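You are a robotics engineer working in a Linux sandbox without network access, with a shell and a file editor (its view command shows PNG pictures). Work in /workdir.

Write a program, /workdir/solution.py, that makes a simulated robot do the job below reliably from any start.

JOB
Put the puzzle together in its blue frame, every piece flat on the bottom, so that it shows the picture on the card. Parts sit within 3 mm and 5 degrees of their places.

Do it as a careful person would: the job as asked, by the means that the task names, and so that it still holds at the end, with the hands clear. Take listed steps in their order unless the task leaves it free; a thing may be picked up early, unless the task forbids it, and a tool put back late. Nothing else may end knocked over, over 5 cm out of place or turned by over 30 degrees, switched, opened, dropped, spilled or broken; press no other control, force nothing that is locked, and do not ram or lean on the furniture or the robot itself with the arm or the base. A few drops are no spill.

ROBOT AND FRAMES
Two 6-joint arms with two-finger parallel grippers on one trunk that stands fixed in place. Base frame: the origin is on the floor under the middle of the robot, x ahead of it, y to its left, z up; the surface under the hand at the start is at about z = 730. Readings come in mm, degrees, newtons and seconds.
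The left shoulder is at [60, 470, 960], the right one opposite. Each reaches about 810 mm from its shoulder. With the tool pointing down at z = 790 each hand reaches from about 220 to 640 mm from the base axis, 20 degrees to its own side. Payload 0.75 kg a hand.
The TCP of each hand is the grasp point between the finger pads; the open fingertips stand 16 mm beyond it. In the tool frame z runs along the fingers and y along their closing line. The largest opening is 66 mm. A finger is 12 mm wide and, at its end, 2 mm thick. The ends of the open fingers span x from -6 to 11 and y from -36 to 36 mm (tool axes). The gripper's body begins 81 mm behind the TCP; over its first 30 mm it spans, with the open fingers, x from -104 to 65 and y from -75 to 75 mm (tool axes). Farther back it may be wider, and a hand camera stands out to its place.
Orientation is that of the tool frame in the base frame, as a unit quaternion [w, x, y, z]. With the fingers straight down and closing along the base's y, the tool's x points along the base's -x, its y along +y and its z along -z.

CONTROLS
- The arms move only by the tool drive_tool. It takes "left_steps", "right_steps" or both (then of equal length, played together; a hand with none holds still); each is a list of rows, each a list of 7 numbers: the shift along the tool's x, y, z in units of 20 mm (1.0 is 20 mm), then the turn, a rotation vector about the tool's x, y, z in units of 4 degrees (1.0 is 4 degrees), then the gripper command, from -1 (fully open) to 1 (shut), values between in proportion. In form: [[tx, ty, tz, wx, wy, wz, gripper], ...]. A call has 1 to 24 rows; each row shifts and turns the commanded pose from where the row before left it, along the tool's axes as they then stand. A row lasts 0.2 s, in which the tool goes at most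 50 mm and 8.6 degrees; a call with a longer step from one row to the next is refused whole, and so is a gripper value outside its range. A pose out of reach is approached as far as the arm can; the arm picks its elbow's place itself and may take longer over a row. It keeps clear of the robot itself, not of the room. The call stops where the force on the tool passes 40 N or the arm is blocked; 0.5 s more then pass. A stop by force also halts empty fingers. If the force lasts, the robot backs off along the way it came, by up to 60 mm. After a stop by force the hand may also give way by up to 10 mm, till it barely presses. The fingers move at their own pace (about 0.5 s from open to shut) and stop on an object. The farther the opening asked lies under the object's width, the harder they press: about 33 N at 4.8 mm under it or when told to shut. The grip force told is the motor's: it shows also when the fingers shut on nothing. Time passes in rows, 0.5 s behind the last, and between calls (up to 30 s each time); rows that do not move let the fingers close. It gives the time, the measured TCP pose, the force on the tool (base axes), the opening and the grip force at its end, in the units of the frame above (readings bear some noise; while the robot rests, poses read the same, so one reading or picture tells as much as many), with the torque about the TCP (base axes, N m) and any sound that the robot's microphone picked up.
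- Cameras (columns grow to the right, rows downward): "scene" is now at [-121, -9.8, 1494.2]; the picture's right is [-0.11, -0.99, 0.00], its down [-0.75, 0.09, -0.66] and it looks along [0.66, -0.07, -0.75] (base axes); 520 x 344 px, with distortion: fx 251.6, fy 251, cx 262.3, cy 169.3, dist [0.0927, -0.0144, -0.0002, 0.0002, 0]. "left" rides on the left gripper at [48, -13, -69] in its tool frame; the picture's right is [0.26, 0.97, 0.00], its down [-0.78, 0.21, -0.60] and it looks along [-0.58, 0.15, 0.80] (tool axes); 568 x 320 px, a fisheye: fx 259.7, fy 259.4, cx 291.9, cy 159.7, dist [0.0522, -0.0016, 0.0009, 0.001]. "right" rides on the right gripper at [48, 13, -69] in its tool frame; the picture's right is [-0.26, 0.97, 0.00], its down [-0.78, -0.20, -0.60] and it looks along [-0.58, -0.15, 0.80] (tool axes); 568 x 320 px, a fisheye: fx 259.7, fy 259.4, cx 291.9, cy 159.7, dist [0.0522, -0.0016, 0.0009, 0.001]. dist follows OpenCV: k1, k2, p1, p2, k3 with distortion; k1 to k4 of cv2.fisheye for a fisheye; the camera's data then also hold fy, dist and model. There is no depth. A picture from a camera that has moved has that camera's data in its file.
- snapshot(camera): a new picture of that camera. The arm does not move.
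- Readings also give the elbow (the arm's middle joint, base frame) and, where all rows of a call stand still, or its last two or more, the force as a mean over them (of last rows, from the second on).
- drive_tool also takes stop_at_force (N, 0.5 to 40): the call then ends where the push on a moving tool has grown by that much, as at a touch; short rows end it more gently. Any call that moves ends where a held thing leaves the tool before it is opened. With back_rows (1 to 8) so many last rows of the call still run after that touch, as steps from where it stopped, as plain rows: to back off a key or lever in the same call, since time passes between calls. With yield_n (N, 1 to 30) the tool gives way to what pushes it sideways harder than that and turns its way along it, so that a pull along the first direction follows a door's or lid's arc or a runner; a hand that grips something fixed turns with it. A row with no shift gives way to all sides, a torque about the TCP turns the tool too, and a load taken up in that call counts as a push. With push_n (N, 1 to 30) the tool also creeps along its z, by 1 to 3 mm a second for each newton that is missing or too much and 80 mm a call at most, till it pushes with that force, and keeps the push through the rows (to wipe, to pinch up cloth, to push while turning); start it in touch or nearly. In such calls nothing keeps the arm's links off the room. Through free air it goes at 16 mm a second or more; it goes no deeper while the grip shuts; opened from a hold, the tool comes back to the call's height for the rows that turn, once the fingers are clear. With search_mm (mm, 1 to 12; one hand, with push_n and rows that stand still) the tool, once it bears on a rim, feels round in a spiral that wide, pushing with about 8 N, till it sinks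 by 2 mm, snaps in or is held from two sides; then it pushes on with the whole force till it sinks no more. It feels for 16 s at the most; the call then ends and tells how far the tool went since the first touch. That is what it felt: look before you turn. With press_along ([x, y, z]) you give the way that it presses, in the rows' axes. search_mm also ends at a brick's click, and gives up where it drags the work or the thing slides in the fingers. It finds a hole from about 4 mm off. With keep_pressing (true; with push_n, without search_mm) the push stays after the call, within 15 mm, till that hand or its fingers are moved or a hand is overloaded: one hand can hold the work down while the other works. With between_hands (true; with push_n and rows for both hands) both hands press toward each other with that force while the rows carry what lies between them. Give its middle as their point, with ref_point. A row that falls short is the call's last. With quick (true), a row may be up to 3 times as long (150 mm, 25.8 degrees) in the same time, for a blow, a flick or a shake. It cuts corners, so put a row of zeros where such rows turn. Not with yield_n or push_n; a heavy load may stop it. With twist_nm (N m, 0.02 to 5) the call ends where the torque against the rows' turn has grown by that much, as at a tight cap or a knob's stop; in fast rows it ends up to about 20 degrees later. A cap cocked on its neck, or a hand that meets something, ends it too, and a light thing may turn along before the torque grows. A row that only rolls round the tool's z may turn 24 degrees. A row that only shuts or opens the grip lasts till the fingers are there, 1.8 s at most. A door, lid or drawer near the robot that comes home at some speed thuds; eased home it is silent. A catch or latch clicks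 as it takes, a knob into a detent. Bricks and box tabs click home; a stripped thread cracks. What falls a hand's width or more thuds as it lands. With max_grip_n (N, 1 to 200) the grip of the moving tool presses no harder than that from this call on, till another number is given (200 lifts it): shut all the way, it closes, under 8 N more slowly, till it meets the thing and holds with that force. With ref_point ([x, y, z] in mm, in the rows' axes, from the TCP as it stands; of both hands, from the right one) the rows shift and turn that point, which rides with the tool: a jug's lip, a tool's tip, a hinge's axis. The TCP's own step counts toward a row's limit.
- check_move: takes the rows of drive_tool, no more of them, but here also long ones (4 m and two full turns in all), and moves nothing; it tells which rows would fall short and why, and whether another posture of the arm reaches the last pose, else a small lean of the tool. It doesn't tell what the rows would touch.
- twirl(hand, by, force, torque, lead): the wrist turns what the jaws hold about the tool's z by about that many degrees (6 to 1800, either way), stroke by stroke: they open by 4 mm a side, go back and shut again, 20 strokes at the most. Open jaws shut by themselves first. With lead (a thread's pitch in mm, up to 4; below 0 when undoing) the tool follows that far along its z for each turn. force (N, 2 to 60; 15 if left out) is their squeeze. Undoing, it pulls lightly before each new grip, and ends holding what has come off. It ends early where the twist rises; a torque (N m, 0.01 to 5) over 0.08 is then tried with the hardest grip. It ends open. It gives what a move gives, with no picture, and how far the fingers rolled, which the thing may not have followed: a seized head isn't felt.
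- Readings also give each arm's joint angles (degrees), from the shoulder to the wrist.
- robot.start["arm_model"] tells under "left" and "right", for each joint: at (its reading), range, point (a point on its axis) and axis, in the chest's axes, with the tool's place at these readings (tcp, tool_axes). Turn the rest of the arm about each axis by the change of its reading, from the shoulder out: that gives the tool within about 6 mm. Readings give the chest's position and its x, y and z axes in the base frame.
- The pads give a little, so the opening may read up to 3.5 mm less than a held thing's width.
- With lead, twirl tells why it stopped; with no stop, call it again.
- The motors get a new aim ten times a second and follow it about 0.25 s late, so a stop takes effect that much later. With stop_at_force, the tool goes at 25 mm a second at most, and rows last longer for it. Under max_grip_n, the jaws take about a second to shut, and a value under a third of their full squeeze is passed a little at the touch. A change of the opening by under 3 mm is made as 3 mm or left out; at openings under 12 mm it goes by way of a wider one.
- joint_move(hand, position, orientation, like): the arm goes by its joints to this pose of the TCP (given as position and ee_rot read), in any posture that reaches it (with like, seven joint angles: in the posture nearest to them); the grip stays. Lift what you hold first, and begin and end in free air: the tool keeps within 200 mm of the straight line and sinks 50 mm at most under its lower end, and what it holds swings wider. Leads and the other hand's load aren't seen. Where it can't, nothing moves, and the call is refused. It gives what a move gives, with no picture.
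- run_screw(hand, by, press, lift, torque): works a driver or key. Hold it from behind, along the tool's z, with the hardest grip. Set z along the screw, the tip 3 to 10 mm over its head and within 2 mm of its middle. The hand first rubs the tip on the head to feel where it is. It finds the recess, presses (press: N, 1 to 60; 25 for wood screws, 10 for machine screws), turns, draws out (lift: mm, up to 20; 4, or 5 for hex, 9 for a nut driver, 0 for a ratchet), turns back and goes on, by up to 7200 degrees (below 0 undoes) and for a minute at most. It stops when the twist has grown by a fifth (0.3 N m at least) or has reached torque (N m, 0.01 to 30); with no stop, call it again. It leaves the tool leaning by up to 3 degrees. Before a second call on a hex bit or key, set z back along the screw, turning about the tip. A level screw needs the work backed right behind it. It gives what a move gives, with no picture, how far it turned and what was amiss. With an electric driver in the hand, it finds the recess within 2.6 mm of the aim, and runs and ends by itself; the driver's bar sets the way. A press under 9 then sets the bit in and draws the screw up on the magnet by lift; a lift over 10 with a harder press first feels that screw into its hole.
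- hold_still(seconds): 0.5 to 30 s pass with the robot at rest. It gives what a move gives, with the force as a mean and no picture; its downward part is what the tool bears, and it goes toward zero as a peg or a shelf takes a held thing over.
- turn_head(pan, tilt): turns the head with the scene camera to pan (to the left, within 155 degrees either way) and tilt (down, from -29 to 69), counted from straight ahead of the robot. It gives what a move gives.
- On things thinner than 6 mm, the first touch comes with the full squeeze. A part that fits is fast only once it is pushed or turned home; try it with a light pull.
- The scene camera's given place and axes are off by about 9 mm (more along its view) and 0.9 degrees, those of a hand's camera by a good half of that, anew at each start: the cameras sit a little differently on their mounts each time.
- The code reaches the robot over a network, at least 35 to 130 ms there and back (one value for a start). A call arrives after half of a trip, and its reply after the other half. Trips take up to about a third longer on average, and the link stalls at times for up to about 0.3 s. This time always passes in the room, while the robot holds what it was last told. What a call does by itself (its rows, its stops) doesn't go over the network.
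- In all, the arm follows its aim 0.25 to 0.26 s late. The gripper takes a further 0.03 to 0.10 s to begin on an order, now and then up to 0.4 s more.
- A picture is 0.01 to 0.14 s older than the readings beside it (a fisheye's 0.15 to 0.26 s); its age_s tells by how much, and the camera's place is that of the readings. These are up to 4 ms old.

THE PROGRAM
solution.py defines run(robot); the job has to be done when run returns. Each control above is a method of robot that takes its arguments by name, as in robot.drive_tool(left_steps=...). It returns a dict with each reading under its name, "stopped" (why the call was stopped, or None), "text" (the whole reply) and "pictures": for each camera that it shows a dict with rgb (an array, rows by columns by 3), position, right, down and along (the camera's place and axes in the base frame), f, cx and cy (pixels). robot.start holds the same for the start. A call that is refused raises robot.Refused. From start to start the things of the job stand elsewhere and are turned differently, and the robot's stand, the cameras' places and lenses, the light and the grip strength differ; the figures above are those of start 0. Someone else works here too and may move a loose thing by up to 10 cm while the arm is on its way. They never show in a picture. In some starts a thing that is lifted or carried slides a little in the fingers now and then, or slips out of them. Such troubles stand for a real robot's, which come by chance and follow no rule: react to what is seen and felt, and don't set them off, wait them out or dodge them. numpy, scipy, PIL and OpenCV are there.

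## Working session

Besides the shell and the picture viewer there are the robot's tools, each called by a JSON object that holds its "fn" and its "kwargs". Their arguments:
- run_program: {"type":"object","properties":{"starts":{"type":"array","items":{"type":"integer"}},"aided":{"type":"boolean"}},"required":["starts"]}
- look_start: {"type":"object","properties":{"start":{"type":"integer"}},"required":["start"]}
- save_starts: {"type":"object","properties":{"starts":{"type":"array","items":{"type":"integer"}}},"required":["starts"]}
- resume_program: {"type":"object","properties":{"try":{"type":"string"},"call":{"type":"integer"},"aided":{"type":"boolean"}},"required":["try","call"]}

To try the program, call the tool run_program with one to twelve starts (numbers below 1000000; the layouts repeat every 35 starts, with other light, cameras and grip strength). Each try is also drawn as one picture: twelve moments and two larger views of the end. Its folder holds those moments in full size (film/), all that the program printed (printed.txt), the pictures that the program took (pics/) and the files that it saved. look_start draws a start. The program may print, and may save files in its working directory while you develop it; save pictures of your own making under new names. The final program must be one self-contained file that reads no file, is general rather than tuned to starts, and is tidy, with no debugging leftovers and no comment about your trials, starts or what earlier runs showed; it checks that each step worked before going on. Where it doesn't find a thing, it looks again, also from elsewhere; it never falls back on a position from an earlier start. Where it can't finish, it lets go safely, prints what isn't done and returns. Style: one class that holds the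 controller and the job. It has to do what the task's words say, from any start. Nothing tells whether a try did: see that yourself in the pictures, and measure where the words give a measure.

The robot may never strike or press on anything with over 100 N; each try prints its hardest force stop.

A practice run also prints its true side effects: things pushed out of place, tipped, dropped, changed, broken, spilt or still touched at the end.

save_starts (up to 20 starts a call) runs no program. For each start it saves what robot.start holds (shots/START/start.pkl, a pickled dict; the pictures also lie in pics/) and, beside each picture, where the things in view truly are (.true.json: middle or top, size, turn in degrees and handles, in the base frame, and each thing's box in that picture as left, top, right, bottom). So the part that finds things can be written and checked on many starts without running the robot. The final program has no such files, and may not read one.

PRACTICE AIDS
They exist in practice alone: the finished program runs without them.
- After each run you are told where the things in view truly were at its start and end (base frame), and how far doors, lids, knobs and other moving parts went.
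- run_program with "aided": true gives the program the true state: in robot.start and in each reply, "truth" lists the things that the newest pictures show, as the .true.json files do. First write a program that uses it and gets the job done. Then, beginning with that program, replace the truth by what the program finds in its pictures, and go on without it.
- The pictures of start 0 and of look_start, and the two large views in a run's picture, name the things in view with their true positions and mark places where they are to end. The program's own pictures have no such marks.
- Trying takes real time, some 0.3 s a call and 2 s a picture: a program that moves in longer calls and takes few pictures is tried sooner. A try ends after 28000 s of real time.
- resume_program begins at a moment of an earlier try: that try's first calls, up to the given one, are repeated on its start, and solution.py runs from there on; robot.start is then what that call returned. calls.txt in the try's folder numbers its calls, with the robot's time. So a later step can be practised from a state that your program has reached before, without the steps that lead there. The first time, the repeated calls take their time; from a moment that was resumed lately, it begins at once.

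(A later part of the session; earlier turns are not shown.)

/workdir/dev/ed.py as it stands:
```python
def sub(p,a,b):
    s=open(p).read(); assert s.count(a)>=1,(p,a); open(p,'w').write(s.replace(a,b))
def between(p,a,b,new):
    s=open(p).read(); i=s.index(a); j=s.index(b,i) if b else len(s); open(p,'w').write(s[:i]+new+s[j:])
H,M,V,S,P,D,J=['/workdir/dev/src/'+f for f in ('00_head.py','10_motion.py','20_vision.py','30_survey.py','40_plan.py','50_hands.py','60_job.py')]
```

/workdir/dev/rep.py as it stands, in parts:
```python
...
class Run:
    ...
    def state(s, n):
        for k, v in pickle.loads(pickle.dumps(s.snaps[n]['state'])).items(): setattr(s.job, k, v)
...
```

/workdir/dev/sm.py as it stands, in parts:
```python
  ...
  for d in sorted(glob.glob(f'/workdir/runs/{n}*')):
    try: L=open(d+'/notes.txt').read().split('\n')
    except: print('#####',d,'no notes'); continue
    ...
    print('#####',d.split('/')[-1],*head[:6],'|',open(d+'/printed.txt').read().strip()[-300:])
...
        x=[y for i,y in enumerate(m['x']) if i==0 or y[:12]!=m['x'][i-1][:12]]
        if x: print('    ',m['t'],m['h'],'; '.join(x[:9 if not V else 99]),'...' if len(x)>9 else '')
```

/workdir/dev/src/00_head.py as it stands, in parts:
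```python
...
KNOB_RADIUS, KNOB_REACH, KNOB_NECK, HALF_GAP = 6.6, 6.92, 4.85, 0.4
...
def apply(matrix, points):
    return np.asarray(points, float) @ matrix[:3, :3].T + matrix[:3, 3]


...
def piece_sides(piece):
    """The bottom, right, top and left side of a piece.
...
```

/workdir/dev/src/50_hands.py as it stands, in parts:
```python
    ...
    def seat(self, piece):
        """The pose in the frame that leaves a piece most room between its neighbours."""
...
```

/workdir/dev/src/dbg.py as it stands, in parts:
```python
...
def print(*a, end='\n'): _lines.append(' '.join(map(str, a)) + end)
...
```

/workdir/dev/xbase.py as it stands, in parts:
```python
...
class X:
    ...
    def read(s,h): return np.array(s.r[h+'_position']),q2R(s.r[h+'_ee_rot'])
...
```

```bash
cd /workdir/dev; python sm.py 019
```

```text
##### 019_start0 58.1 frame [ 432.12 -229.69 759.86] card True  n 12 weak {} | placed 11 cpu 34 sim 1290.1 calls 1370
   8r:2/5/0 9r:2/7/1 10l*:5/0/0 10r:4/9/1 11r:2/7/1 4r:3/6/1 5r:2/6/1 6r:2/10/3 7r:5/8/1 0l*:3/0/0 0r:3/11/3 1r*:3/0/0 1r:3/6/1 2l*:5/0/0 2r:2/27/9 3r:6/14/1 3r:10/0/0 3r:10/0/0 3r:10/0/0 3r:10/0/0 3r:10/0/0 3r:10/0/0 3r:10/0/0 3r:10/0/0 3r:10/0/0 3r:10/0/0 3r:10/0/0 3r:10/0/0 3r:10/0/0 3r:10/0/0 3r:10/0/0 3r:10/0/0 3r:10/0/0 3r:10/0/0 3r:10/0/0 3r:10/0/0 3r:10/0/0 3r:10/0/0 3r:10/0/0 3r:10/0/0 3r:10/0/0 3r:10/0/0 3r:10/0/0 3r:10/0/0 3r:10/0/0
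     266.9 6r 281.4 held [-0.09 0.23 -1.99 -6.06 -0.57 0.4 ] 0.91 
     585.1 3r 634.8 SEAT 3 [-2.21 1.96 3.19 1.67 -0.63 -0.15] 0.66 4.26; 634.8 PRESS 3; 652.2 SEAT 3 [-1.75 2.08 3.12 2.62 -0.34 -0.49] 0.66 4.81; 652.2 PRESS 3; 669.0 SEAT 3 [-1.5 1.82 2.93 2.97 -0.5 -0.47] 0.72 4.83; 669.0 PRESS 3; 684.3 SEAT 3 [-1.42 1.72 2.61 2.95 0.02 -0.62] 0.7 4.51 
     684.3 3r 700.6 GIVE UP 3 
     703.2 3r 718.7 GIVE UP 3 
     721.4 3r 737.0 GIVE UP 3 
     739.9 3r 755.6 GIVE UP 3 
     758.2 3r 779.1 GIVE UP 3 
     781.7 3r 797.2 GIVE UP 3 
     799.8 3r 815.5 GIVE UP 3 
     818.2 3r 834.4 GIVE UP 3 
     837.1 3r 853.0 GIVE UP 3 
     855.6 3r 871.4 GIVE UP 3 
     874.0 3r 889.6 GIVE UP 3 
     892.2 3r 907.4 GIVE UP 3 
     909.8 3r 931.6 GIVE UP 3 
     934.2 3r 955.7 GIVE UP 3 
     958.3 3r 976.8 GIVE UP 3 
     979.4 3r 997.0 GIVE UP 3 
     999.4 3r 1021.3 GIVE UP 3 
     1023.7 3r 1047.0 GIVE UP 3 
     1049.7 3r 1065.2 GIVE UP 3 
     1067.9 3r 1091.5 GIVE UP 3 
     1094.1 3r 1117.9 GIVE UP 3 
     1120.5 3r 1136.2 GIVE UP 3 
     1139.0 3r 1160.2 GIVE UP 3 
     1163.0 3r 1178.3 GIVE UP 3 
     1181.2 3r 1202.2 GIVE UP 3 
     1205.1 3r 1223.1 GIVE UP 3 
     1225.8 3r 1247.7 GIVE UP 3 
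     1250.1 3r 1265.3 GIVE UP 3 
     1267.8 3r 1283.9 GIVE UP 3; Not done: pieces [3] are not in their places. 
##### 019_start14 73.3 frame [ 384.86 -126.13 762.27] card True  n 12 weak {5: 0.96} | placed 11 cpu 39 sim 1351.2 calls 1420
   8r:3/4/0 9r:2/7/1 10l*:2/0/0 10r:2/7/1 11r:2/6/1 4l:0/0/0 4r:4/9/2 5r:3/7/1 6r:3/6/1 7r:2/6/1 0l:3/7/2 1l*:4/0/0 1r:3/15/4 2l*:5/0/0 2r:2/10/2 3l*:2/0/0 3r:3/37/14 3r:3/14/3 3r:10/0/0 3r:10/0/0 3r:10/0/0 3r:10/0/0 3r:10/0/0 3r:10/0/0 3r:10/0/0 3r:10/0/0 3r:10/0/0 3r:10/0/0 3r:10/0/0 3r:10/0/0 3r:10/0/0 3r:10/0/0 3r:10/0/0 3r:10/0/0 3r:10/0/0 3r:10/0/0 3r:10/0/0 3r:10/0/0 3r:10/0/0 3r:10/0/0 3r:10/0/0 3r:10/0/0 3r:10/0/0 3r:10/0/0 3r:10/0/0
     239.6 4l 246.4 VANISHED; 248.2 RECOVER 4 [280.98 69.26 757.59] 
     595.2 3r 689.9 INSERT FAILED 
     699.0 3r 737.0 SEAT 3 [-1. 1.82 2.81 2.53 -0.12 -0.75] 0.67 4.44; 737.0 PRESS 3; 751.7 SEAT 3 [-0.78 0.89 2.55 2.65 -0.15 -0.87] 0.71 4.26; 751.7 PRESS 3; 766.3 SEAT 3 [-1.06 1.16 2.31 2.4 -0.11 -0.93] 0.68 3.86; 766.3 PRESS 3; 780.9 SEAT 3 [-1.21 1.33 2.51 2.87 -0.11 -0.97] 0.65 4.37 
     780.9 3r 797.0 GIVE UP 3 
     799.4 3r 814.9 GIVE UP 3 
     817.5 3r 833.5 GIVE UP 3 
     836.2 3r 851.8 GIVE UP 3 
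     854.4 3r 875.5 GIVE UP 3 
     878.0 3r 893.6 GIVE UP 3 
     896.0 3r 912.0 GIVE UP 3 
     914.4 3r 929.1 GIVE UP 3 
     931.8 3r 947.5 GIVE UP 3 
     950.1 3r 965.8 GIVE UP 3 
     968.5 3r 990.5 GIVE UP 3 
     993.6 3r 1015.2 GIVE UP 3 
     1017.9 3r 1033.1 GIVE UP 3 
     1035.7 3r 1051.0 GIVE UP 3 
     1053.7 3r 1072.2 GIVE UP 3 
     1075.0 3r 1092.9 GIVE UP 3 
     1095.6 3r 1118.2 GIVE UP 3 
     1120.9 3r 1144.5 GIVE UP 3 
     1147.2 3r 1163.0 GIVE UP 3 
     1165.9 3r 1189.3 GIVE UP 3 
     1192.0 3r 1215.9 GIVE UP 3 
     1218.7 3r 1235.3 GIVE UP 3 
     1238.0 3r 1258.8 GIVE UP 3 
     1262.5 3r 1280.2 GIVE UP 3 
     1282.9 3r 1300.7 GIVE UP 3 
     1303.5 3r 1324.5 GIVE UP 3 
     1327.1 3r 1345.2 GIVE UP 3; Not done: pieces [3] are not in their places. 
##### 019_start2 43.8 frame [ 383.47 -175.81 762.16] card True  n 12 weak {} | placed 11 cpu 35 sim 1352.3 calls 1408
   8r:2/4/0 9r:2/8/1 10l*:3/0/0 10r:2/7/1 11r:2/8/1 4r:6/7/2 5r:3/6/1 6r:4/35/14 6r:2/4/1 7r:7/7/1 0l*:5/0/0 0r:3/6/1 1l*:6/0/0 1r:3/10/1 2l*:0/0/0 2l*:0/0/0 2r:4/10/1 3l*:2/0/0 3r:9/7/1 3r:10/0/0 3r:10/0/0 3r:10/0/0 3r:10/0/0 3r:10/0/0 3r:9/0/0 3r:10/0/0 3r:10/0/0 3r:10/0/0 3r:10/0/0 3r:10/0/0 3r:10/0/0 3r:10/0/0 3r:10/0/0 3r:10/0/0 3r:10/0/0 3r:10/0/0 3r:10/0/0 3r:10/0/0 3r:10/0/0 3r:10/0/0 3r:10/0/0 3r:10/0/0 3r:10/0/0 3r:10/0/0 3r:10/0/0
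     280.6 6r 371.7 INSERT FAILED 
     474.4 0r 516.2 SEAT 0 [-0.13 -0.84 2.46 5.88 0.43 1.43] 0.94 5.02; 516.2 PRESS 0 
     620.6 2l* 625.0 ELSEWHERE [-30.8 3.13 -2.97 -1.43 1.15 -3.97] 
     625.0 2l* 628.1 NOT THERE; 628.1 RECOVER 2 [350.28 76.82 755.48] 
     699.6 3r 745.1 SEAT 3 [-0.52 0.52 1.76 3.07 -0.12 0.24] 0.71 3.73; 745.1 PRESS 3; 760.2 SEAT 3 [-0.63 0.64 1.16 2.01 0. 0.18] 0.65 2.46; 760.2 PRESS 3; 775.0 SEAT 3 [-0.74 0.89 2. 3.24 0.04 0.22] 0.7 4.1; 775.0 PRESS 3; 790.3 SEAT 3 [-1.27 1.29 2.03 3.51 -0.05 0.15] 0.66 4.3 
     790.3 3r 807.1 GIVE UP 3 
     809.9 3r 826.3 GIVE UP 3 
     829.0 3r 845.3 GIVE UP 3 
     848.2 3r 864.8 GIVE UP 3 
     867.8 3r 889.5 GIVE UP 3 
     892.3 3r STOP  row 3 (right hand): the force on the tool passed its limit at 40 N (t; 908.6 GIVE UP 3 
     911.2 3r 928.0 GIVE UP 3 
     931.0 3r 947.0 GIVE UP 3 
     949.6 3r 966.0 GIVE UP 3 
     968.9 3r 990.8 GIVE UP 3 
     993.5 3r 1015.7 GIVE UP 3 
     1018.5 3r 1034.5 GIVE UP 3 
     1037.2 3r 1053.4 GIVE UP 3 
     1055.9 3r 1072.1 GIVE UP 3 
     1074.8 3r 1093.6 GIVE UP 3 
     1096.6 3r 1115.0 GIVE UP 3 
     1117.7 3r 1137.3 GIVE UP 3 
     1140.2 3r 1157.0 GIVE UP 3 
     1159.5 3r 1184.0 GIVE UP 3 
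     1186.8 3r 1211.6 GIVE UP 3 
     1214.6 3r 1231.3 GIVE UP 3 
     1234.4 3r 1256.4 GIVE UP 3 
     1259.5 3r 1278.2 GIVE UP 3 
     1281.1 3r 1300.4 GIVE UP 3 
     1303.4 3r 1325.3 GIVE UP 3 
     1328.0 3r 1346.5 GIVE UP 3; Not done: pieces [3] are not in their places. 
##### 019_start3 72.3 frame [ 436.31 -224.14 759.13] card True  n 12 weak {5: 0.96} | placed 9 cpu 45 sim 909.2 calls 850
   8r:0/0/0 8r:3/5/0 9r:7/10/2 10r:8/10/1 11r:2/10/2 4r:2/6/1 5r:8/7/1 6r:3/7/1 7r:4/38/14 7r:3/6/1 0r:4/8/1 1l*:4/0/0 1r:3/8/1 2l*:3/0/0 2r:4/10/1 3r:7/7/1 9r:0/0/0 9r:0/0/0 9r:0/0/0 9r:0/0/0 9r:0/0/0 9r:0/0/0 9r:0/0/0 9r:0/0/0 9r:0/0/0 9r:0/0/0 9r:0/0/0 9r:0/0/0 9r:0/0/0 9r:0/0/0 9r:0/0/0 9r:0/0/0 9r:0/0/0 9r:0/0/0 9r:0/0/0 9r:0/0/0 9r:0/0/0 9r:0/0/0 9r:0/0/0 9r:0/0/0 9r:0/0/0 9r:0/0/0 9r:0/0/0 9r:0/0/0
     72.3 8r 78.0 VANISHED; 79.7 RECOVER 8 [ 462.82 -405.78 756.87] 
     255.4 5r 298.3 SEAT 5 [-0.1 0.29 3.56 2.76 2.33 0.74] 0.78 5.89; 298.3 PRESS 5 
     348.1 7r 440.6 INSERT FAILED 
     661.4 3r 703.7 SEAT 3 [-0.43 1.58 2.34 3.8 -0.12 0.42] 0.59 4.79; 703.7 PRESS 3; 739.1 DOUBTED 9; 741.8 SEAT unseen 9 0.36; 741.8 RECOVER 9 [ 487.04 -196.8 759.13]; 743.8 DOUBTED 5; 745.7 SEAT unseen 5 0.31; 745.7 RECOVER 5 [ 436.17 -197.54 759.13]; 752.8 DOUBTED 6 ...
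     767.1 9r 770.0 NOT THERE; 770.0 RECOVER 9 [ 486.06 -195.49 758.49] 
     771.7 9r 774.4 NOT THERE; 774.4 RECOVER 9 [ 487.6 -196.82 761.29] 
     776.0 9r 778.7 NOT THERE; 778.7 RECOVER 9 [ 487.45 -196.38 761.27] 
     781.4 9r 784.9 NOT THERE; 784.9 RECOVER 9 [ 486.55 -195.86 761.56] 
     786.5 9r 789.1 NOT THERE; 789.1 RECOVER 9 [ 487.44 -197.5 759.35] 
     791.1 9r 793.8 NOT THERE; 793.8 RECOVER 9 [ 487.3 -197.24 760.39] 
     796.5 9r 800.0 NOT THERE; 800.0 RECOVER 9 [ 486.22 -196.34 760.64] 
     801.6 9r 804.3 NOT THERE; 804.3 RECOVER 9 [ 487.39 -196.92 761.12] 
     805.9 9r 808.6 NOT THERE; 808.6 RECOVER 9 [ 487.4 -196.63 761.64] 
     810.2 9r 812.9 NOT THERE; 812.9 RECOVER 9 [ 487.59 -196.97 760.94] 
     815.5 9r 819.0 NOT THERE; 819.0 RECOVER 9 [ 486.21 -196.3 766.67] 
     820.7 9r 823.3 NOT THERE; 823.3 RECOVER 9 [ 487.62 -196.8 761. ] 
     825.0 9r 827.7 NOT THERE; 827.7 RECOVER 9 [ 487.1 -196.61 768.01] 
     829.4 9r 832.0 NOT THERE; 832.0 RECOVER 9 [ 488.27 -197.4 760.45] 
     834.7 9r 838.1 NOT THERE; 838.1 RECOVER 9 [ 486.88 -196.31 764.33] 
     839.8 9r 842.4 NOT THERE; 842.4 RECOVER 9 [ 487.82 -197.36 760.08] 
     844.1 9r 846.8 NOT THERE; 846.8 RECOVER 9 [ 487.73 -195.31 761.53] 
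     848.4 9r 851.1 NOT THERE; 851.1 RECOVER 9 [ 487.3 -196.87 764.56] 
     852.7 9r 855.4 NOT THERE; 855.4 RECOVER 9 [ 487.24 -197.17 760.06] 
     858.3 9r 861.9 NOT THERE; 861.9 RECOVER 9 [ 486.9 -196.09 761.16] 
     864.6 9r 868.0 NOT THERE; 868.0 RECOVER 9 [ 486.4 -196.09 766.52] 
     869.7 9r 872.4 NOT THERE; 872.4 RECOVER 9 [ 487.64 -197.26 761.12] 
     874.0 9r 876.7 NOT THERE; 876.7 RECOVER 9 [ 487.52 -196.56 760.24] 
     878.4 9r 881.1 NOT THERE; 881.1 RECOVER 9 [ 487.48 -196.89 761.11] 
     882.7 9r 885.4 NOT THERE; 885.4 RECOVER 9 [ 487.32 -196.76 760.98] 
     888.1 9r 891.7 NOT THERE; 891.7 RECOVER 9 [ 486.81 -196.46 760.2 ] 
     894.5 9r 898.1 NOT THERE; 898.1 RECOVER 9 [ 486.79 -196.32 761.07] 
     900.8 9r 904.3 NOT THERE; 904.3 RECOVER 9 [ 486.63 -195.81 765.86]; Not done: pieces [5, 6, 9] are not in their places. 
##### 019_start7 123.6 frame [ 434.6 -177.51 759.49] card True  n 12 weak {5: 0.94} | placed 9 cpu 50 sim 1104.1 calls 1009
   8r*:6/0/0 8r:4/6/0 9r:4/10/1 10l*:3/0/0 10r:5/9/1 11r:3/7/1 4r:3/7/1 5r:2/4/1 6r:2/38/14 6r:2/10/4 7r:2/0/0 7r:2/8/1 0l:3/13/1 1l*:3/0/0 1r:3/37/14 1r:3/13/2 2l*:4/0/0 2r:3/8/1 3l*:3/0/0 3r:7/7/1 9r:0/0/0 9r:0/0/0 9r:0/0/0 9r:0/0/0 9r:0/0/0 9r:0/0/0 9r:0/0/0 9r:0/0/0 9r:0/0/0 9r:0/0/0 9r:0/0/0 9r:0/0/0 9r:0/0/0 9r:0/0/0 9r:0/0/0 9r:0/0/0 9r:0/0/0 9r:0/0/0 9r:0/0/0 9r:0/0/0 9r:0/0/0 9r:0/0/0 9r:0/0/0 9r:0/0/0
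     378.0 6r 465.1 INSERT FAILED 
     507.4 7r STOP  row 4 (right hand): the held thing left the tool; the commanded pose ; 524.7 GONE 45.4; 524.7 GIVE UP 7 
     616.0 1r 642.9 held [ 0.07 -1.17 -2.11 -8.26 0.62 -0.19] 0.69; 705.2 INSERT FAILED 
     847.0 3r 888.5 SEAT 3 [-0.53 0.61 1.74 2.81 0.29 -0.22] 0.68 3.58; 888.5 PRESS 3; 904.9 SEAT 3 [-0.52 0.69 1.64 2.33 0.59 -0.31] 0.7 3.19; 904.9 PRESS 3; 938.9 DOUBTED 9; 941.5 SEAT unseen 9 0.38; 941.5 RECOVER 9 [ 485.84 -150.6 759.49]; 943.2 DOUBTED 5; 944.9 SEAT unseen 5 0.31 ...
     959.7 9r 962.7 NOT THERE; 962.7 RECOVER 9 [ 485.37 -149.41 759.29] 
     965.4 9r 968.8 NOT THERE; 968.8 RECOVER 9 [ 486.58 -150.01 765.7 ] 
     971.2 9r 974.5 NOT THERE; 974.5 RECOVER 9 [ 486.95 -150.1 766.12] 
     977.0 9r 980.4 NOT THERE; 980.4 RECOVER 9 [ 486.61 -150.02 765.29] 
     982.9 9r 986.3 NOT THERE; 986.3 RECOVER 9 [ 486.61 -150.28 765.74] 
     988.7 9r 992.0 NOT THERE; 992.0 RECOVER 9 [ 486.55 -150.17 765.18] 
     994.4 9r 997.8 NOT THERE; 997.8 RECOVER 9 [ 486.33 -149.65 765.56] 
     1000.2 9r 1003.5 NOT THERE; 1003.5 RECOVER 9 [ 486.75 -150.48 765.51] 
     1005.9 9r 1009.2 NOT THERE; 1009.2 RECOVER 9 [ 486.72 -150.11 764.91] 
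     1011.7 9r 1015.0 NOT THERE; 1015.0 RECOVER 9 [ 486.92 -149.83 766.11] 
     1017.5 9r 1021.5 NOT THERE; 1021.5 RECOVER 9 [ 486.85 -149.93 761.14] 
     1024.5 9r 1027.8 NOT THERE; 1027.8 RECOVER 9 [ 486.3 -149.61 765.34] 
     1030.2 9r 1033.5 NOT THERE; 1033.5 RECOVER 9 [ 487.02 -149.65 766.47] 
     1036.0 9r 1039.4 NOT THERE; 1039.4 RECOVER 9 [ 486.92 -150.05 765.16] 
     1041.8 9r 1045.2 NOT THERE; 1045.2 RECOVER 9 [ 486.69 -150.23 766.08] 
     1047.6 9r 1050.9 NOT THERE; 1050.9 RECOVER 9 [ 487.43 -149.78 766.94] 
     1053.3 9r 1056.6 NOT THERE; 1056.6 RECOVER 9 [ 486.37 -150.16 765.46] 
     1059.1 9r 1062.5 NOT THERE; 1062.5 RECOVER 9 [ 486.86 -149.85 765.87] 
     1065.0 9r 1068.3 NOT THERE; 1068.3 RECOVER 9 [ 486.98 -150.39 765.62] 
     1070.7 9r 1074.1 NOT THERE; 1074.1 RECOVER 9 [ 486.96 -149.5 765.85] 
     1076.5 9r 1080.4 NOT THERE; 1080.4 RECOVER 9 [ 486.73 -150. 760.6 ] 
     1083.5 9r 1086.8 NOT THERE; 1086.8 RECOVER 9 [ 486.82 -150.15 765.07] 
     1089.2 9r 1092.6 NOT THERE; 1092.6 RECOVER 9 [ 486.68 -150.18 765.73] 
     1095.0 9r 1098.3 NOT THERE; 1098.3 RECOVER 9 [ 486.73 -150.05 765.61]; Not done: pieces [5, 6, 9] are not in their places. 
##### 019_start9 63.5 frame [ 426.71 -231.55 759.76] card True  n 12 weak {} | placed 9 cpu 43 sim 900.4 calls 793
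   8r:3/7/0 9r:2/7/1 4r:3/7/1 5r:3/8/1 0r:6/6/1 1r:2/7/1 11r:2/5/0 6r:5/7/1 7r:3/8/2 2l*:3/0/0 10l*:4/0/0 10r:3/33/14 10r:4/8/2 2r:3/7/1 3l*:3/0/0 3r:6/13/3 9r:0/0/0 9r:0/0/0 9r:0/0/0 9r:0/0/0 9r:0/0/0 9r:0/0/0 9r:0/0/0 9r:0/0/0 9r:0/0/0 9r:0/0/0 9r:0/0/0 9r:0/0/0 9r:0/0/0 9r:0/0/0 9r:0/0/0 9r:0/0/0 9r:0/0/0 9r:0/0/0 9r:0/0/0 9r:0/0/0 9r:0/0/0 9r:0/0/0 9r:0/0/0 9r:0/0/0 9r:0/0/0 9r:0/0/0 9r:0/0/0 9r:0/0/0
     162.2 5r 201.1 SEAT 5 [ 0.31 -0.26 1.73 1.51 1.48 -0.13] 0.65 3.1; 201.1 PRESS 5 
     453.3 10r 541.6 INSERT FAILED 
     663.1 3r 733.1 DOUBTED 9; 734.9 SEAT unseen 9 0.38; 734.9 RECOVER 9 [ 478.01 -205.07 759.76]; 736.8 DOUBTED 5; 738.7 SEAT unseen 5 0.32; 738.7 RECOVER 5 [ 427.31 -204.6 759.76]; 746.5 DOUBTED 0; 748.4 SEAT 0 [-0.71 0.77 -0.48 0.59 1.06 -0.03] 0.71 0.18; 748.4 DOUBTED 6 ...
     760.4 9r 765.5 NOT THERE; 765.5 RECOVER 9 [ 480.24 -204.46 756.42] 
     767.4 9r 770.3 NOT THERE; 770.3 RECOVER 9 [ 479.71 -205.31 758.23] 
     772.1 9r 775.0 NOT THERE; 775.0 RECOVER 9 [ 479.79 -205.26 758.16] 
     777.0 9r 780.1 NOT THERE; 780.1 RECOVER 9 [ 479.77 -205.84 758.03] 
     781.9 9r 784.8 NOT THERE; 784.8 RECOVER 9 [ 479.21 -205.45 758.38] 
     786.6 9r 789.5 NOT THERE; 789.5 RECOVER 9 [ 478.62 -204.51 759.99] 
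     791.4 9r 794.3 NOT THERE; 794.3 RECOVER 9 [ 479.37 -205.19 764.3 ] 
     796.1 9r 798.9 NOT THERE; 798.9 RECOVER 9 [ 479.75 -205.01 764.22] 
     800.8 9r 803.7 NOT THERE; 803.7 RECOVER 9 [ 479.97 -204.94 759.68] 
     805.5 9r 808.4 NOT THERE; 808.4 RECOVER 9 [ 479.41 -205.27 758.29] 
     810.6 9r 813.6 NOT THERE; 813.6 RECOVER 9 [ 479.54 -205.51 763.51] 
     815.6 9r 818.4 NOT THERE; 818.4 RECOVER 9 [ 479.74 -205.42 763.28] 
     820.2 9r 823.1 NOT THERE; 823.1 RECOVER 9 [ 479.39 -205.26 763.37] 
     824.9 9r 827.7 NOT THERE; 827.7 RECOVER 9 [ 479.76 -205.66 758.01] 
     829.6 9r 832.5 NOT THERE; 832.5 RECOVER 9 [ 479.45 -205.13 764.14] 
     834.4 9r 837.2 NOT THERE; 837.2 RECOVER 9 [ 479.47 -205.67 758.87] 
     839.0 9r 842.0 NOT THERE; 842.0 RECOVER 9 [ 479.34 -205.04 763.39] 
     843.7 9r 846.5 NOT THERE; 846.5 RECOVER 9 [ 479.84 -205.11 759.61] 
     848.4 9r 851.3 NOT THERE; 851.3 RECOVER 9 [ 479.58 -205.33 763.87] 
     853.2 9r 856.0 NOT THERE; 856.0 RECOVER 9 [ 479.79 -205.49 758.3 ] 
     858.1 9r 861.1 NOT THERE; 861.1 RECOVER 9 [ 479.46 -205.34 762.98] 
     862.9 9r 865.8 NOT THERE; 865.8 RECOVER 9 [ 479.5 -204.92 759.27] 
     867.6 9r 870.6 NOT THERE; 870.6 RECOVER 9 [ 480.04 -205.23 759.05] 
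     872.4 9r 875.3 NOT THERE; 875.3 RECOVER 9 [ 479.53 -205.28 758.9 ] 
     877.1 9r 880.1 NOT THERE; 880.1 RECOVER 9 [ 479.65 -205.58 757.76] 
     882.3 9r 885.2 NOT THERE; 885.2 RECOVER 9 [ 479.34 -205.44 758.47] 
     887.5 9r 890.6 NOT THERE; 890.6 RECOVER 9 [ 479.7 -205.29 758.98] 
     892.3 9r 895.2 NOT THERE; 895.2 RECOVER 9 [ 479.64 -205.22 759.91]; Not done: pieces [5, 6, 9] are not in their places. 
```

```bash
cd /workdir/dev; python - <<'E'
from ed import *
sub('sm.py','''    print('  ',' '.join(f"{m['h']}:{m['p']}/{m['a']}/{m['s']}" for m in moves))
    for m in moves:
''','''    print('  ',' '.join(f"{m['h']}:{m['p']}/{m['a']}/{m['s']}" for m in moves[:24]),len(moves))
    for m in [m for m in moves if m['x']][:7]:
''')
E
cat > h1.py <<'E'
from rep import *
import re
# per insertion: sweeps, conflict between the neighbours as estimated
for name in sys.argv[1:]:
    R=Run(name); j=R.job; L=open(R.dir+'/notes.txt').read().split('\n'); ins=[]
    for l in L:
        w=l.split()
        if len(w)<2: continue
        if w[0]=='snap': n=int(w[1])
        elif w[1]=='==': ins.append(dict(p=int(w[3]),s=[],g=l[l.index('['):l.index(']')+6]))
        elif w[1]=='SWEEP': ins[-1]['s'].append(n)
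    for k in ins:
        if len(k['s'])<4: continue
        out=[]
        for n in (k['s'][0],k['s'][len(k['s'])//2],k['s'][-1]):
            R.state(n); p=k['p']; seat=j.seat(p); c=[]
            for normal,_,jt in piece_sides(p):
                if jt and jt[2] in j.placed:
                    h=np.r_[jt[0]+jt[1]*KNOB_REACH*normal,0]; c.append((apply(j.placed[jt[2]],h)-apply(seat,h))[:2])
            out.append(np.round(np.abs(c).max(),1))
        print(name,'P',k['p'],k['g'],'snaps',k['s'][0],k['s'][-1],'sweeps',len(k['s']),'conflict',*out)
E
python h1.py 019_start0 019_start14 019_start2 019_start3 019_start7 019_start9
```

```text
019_start0 P 2 [-1. -0.] 10.0 snaps 196 216 sweeps 9 conflict 0.7 1.0 1.0
019_start14 P 1 [0. 1.] 18.0 snaps 164 170 sweeps 4 conflict 0.6 0.6 0.6
019_start14 P 3 [0. 1.] 10.0 snaps 218 248 sweeps 14 conflict 0.2 0.5 0.3
019_start2 P 6 [0. 1.] 10.0 snaps 106 137 sweeps 14 conflict 0.4 0.6 0.5
019_start3 P 7 [-1. -0.] 10.0 snaps 150 182 sweeps 14 conflict 0.2 0.3 0.3
019_start7 P 6 [0. 1.] 10.0 snaps 142 176 sweeps 14 conflict 0.4 0.4 0.2
019_start7 P 6 [0. 1.] 10.0 snaps 188 193 sweeps 4 conflict 0.2 0.1 0.2
019_start7 P 1 [0. 1.] 10.0 snaps 250 283 sweeps 14 conflict 0.3 0.3 0.3
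019_start9 P 10 [-1. -0.] 10.0 snaps 167 195 sweeps 14 conflict 1.0 0.8 0.8
```

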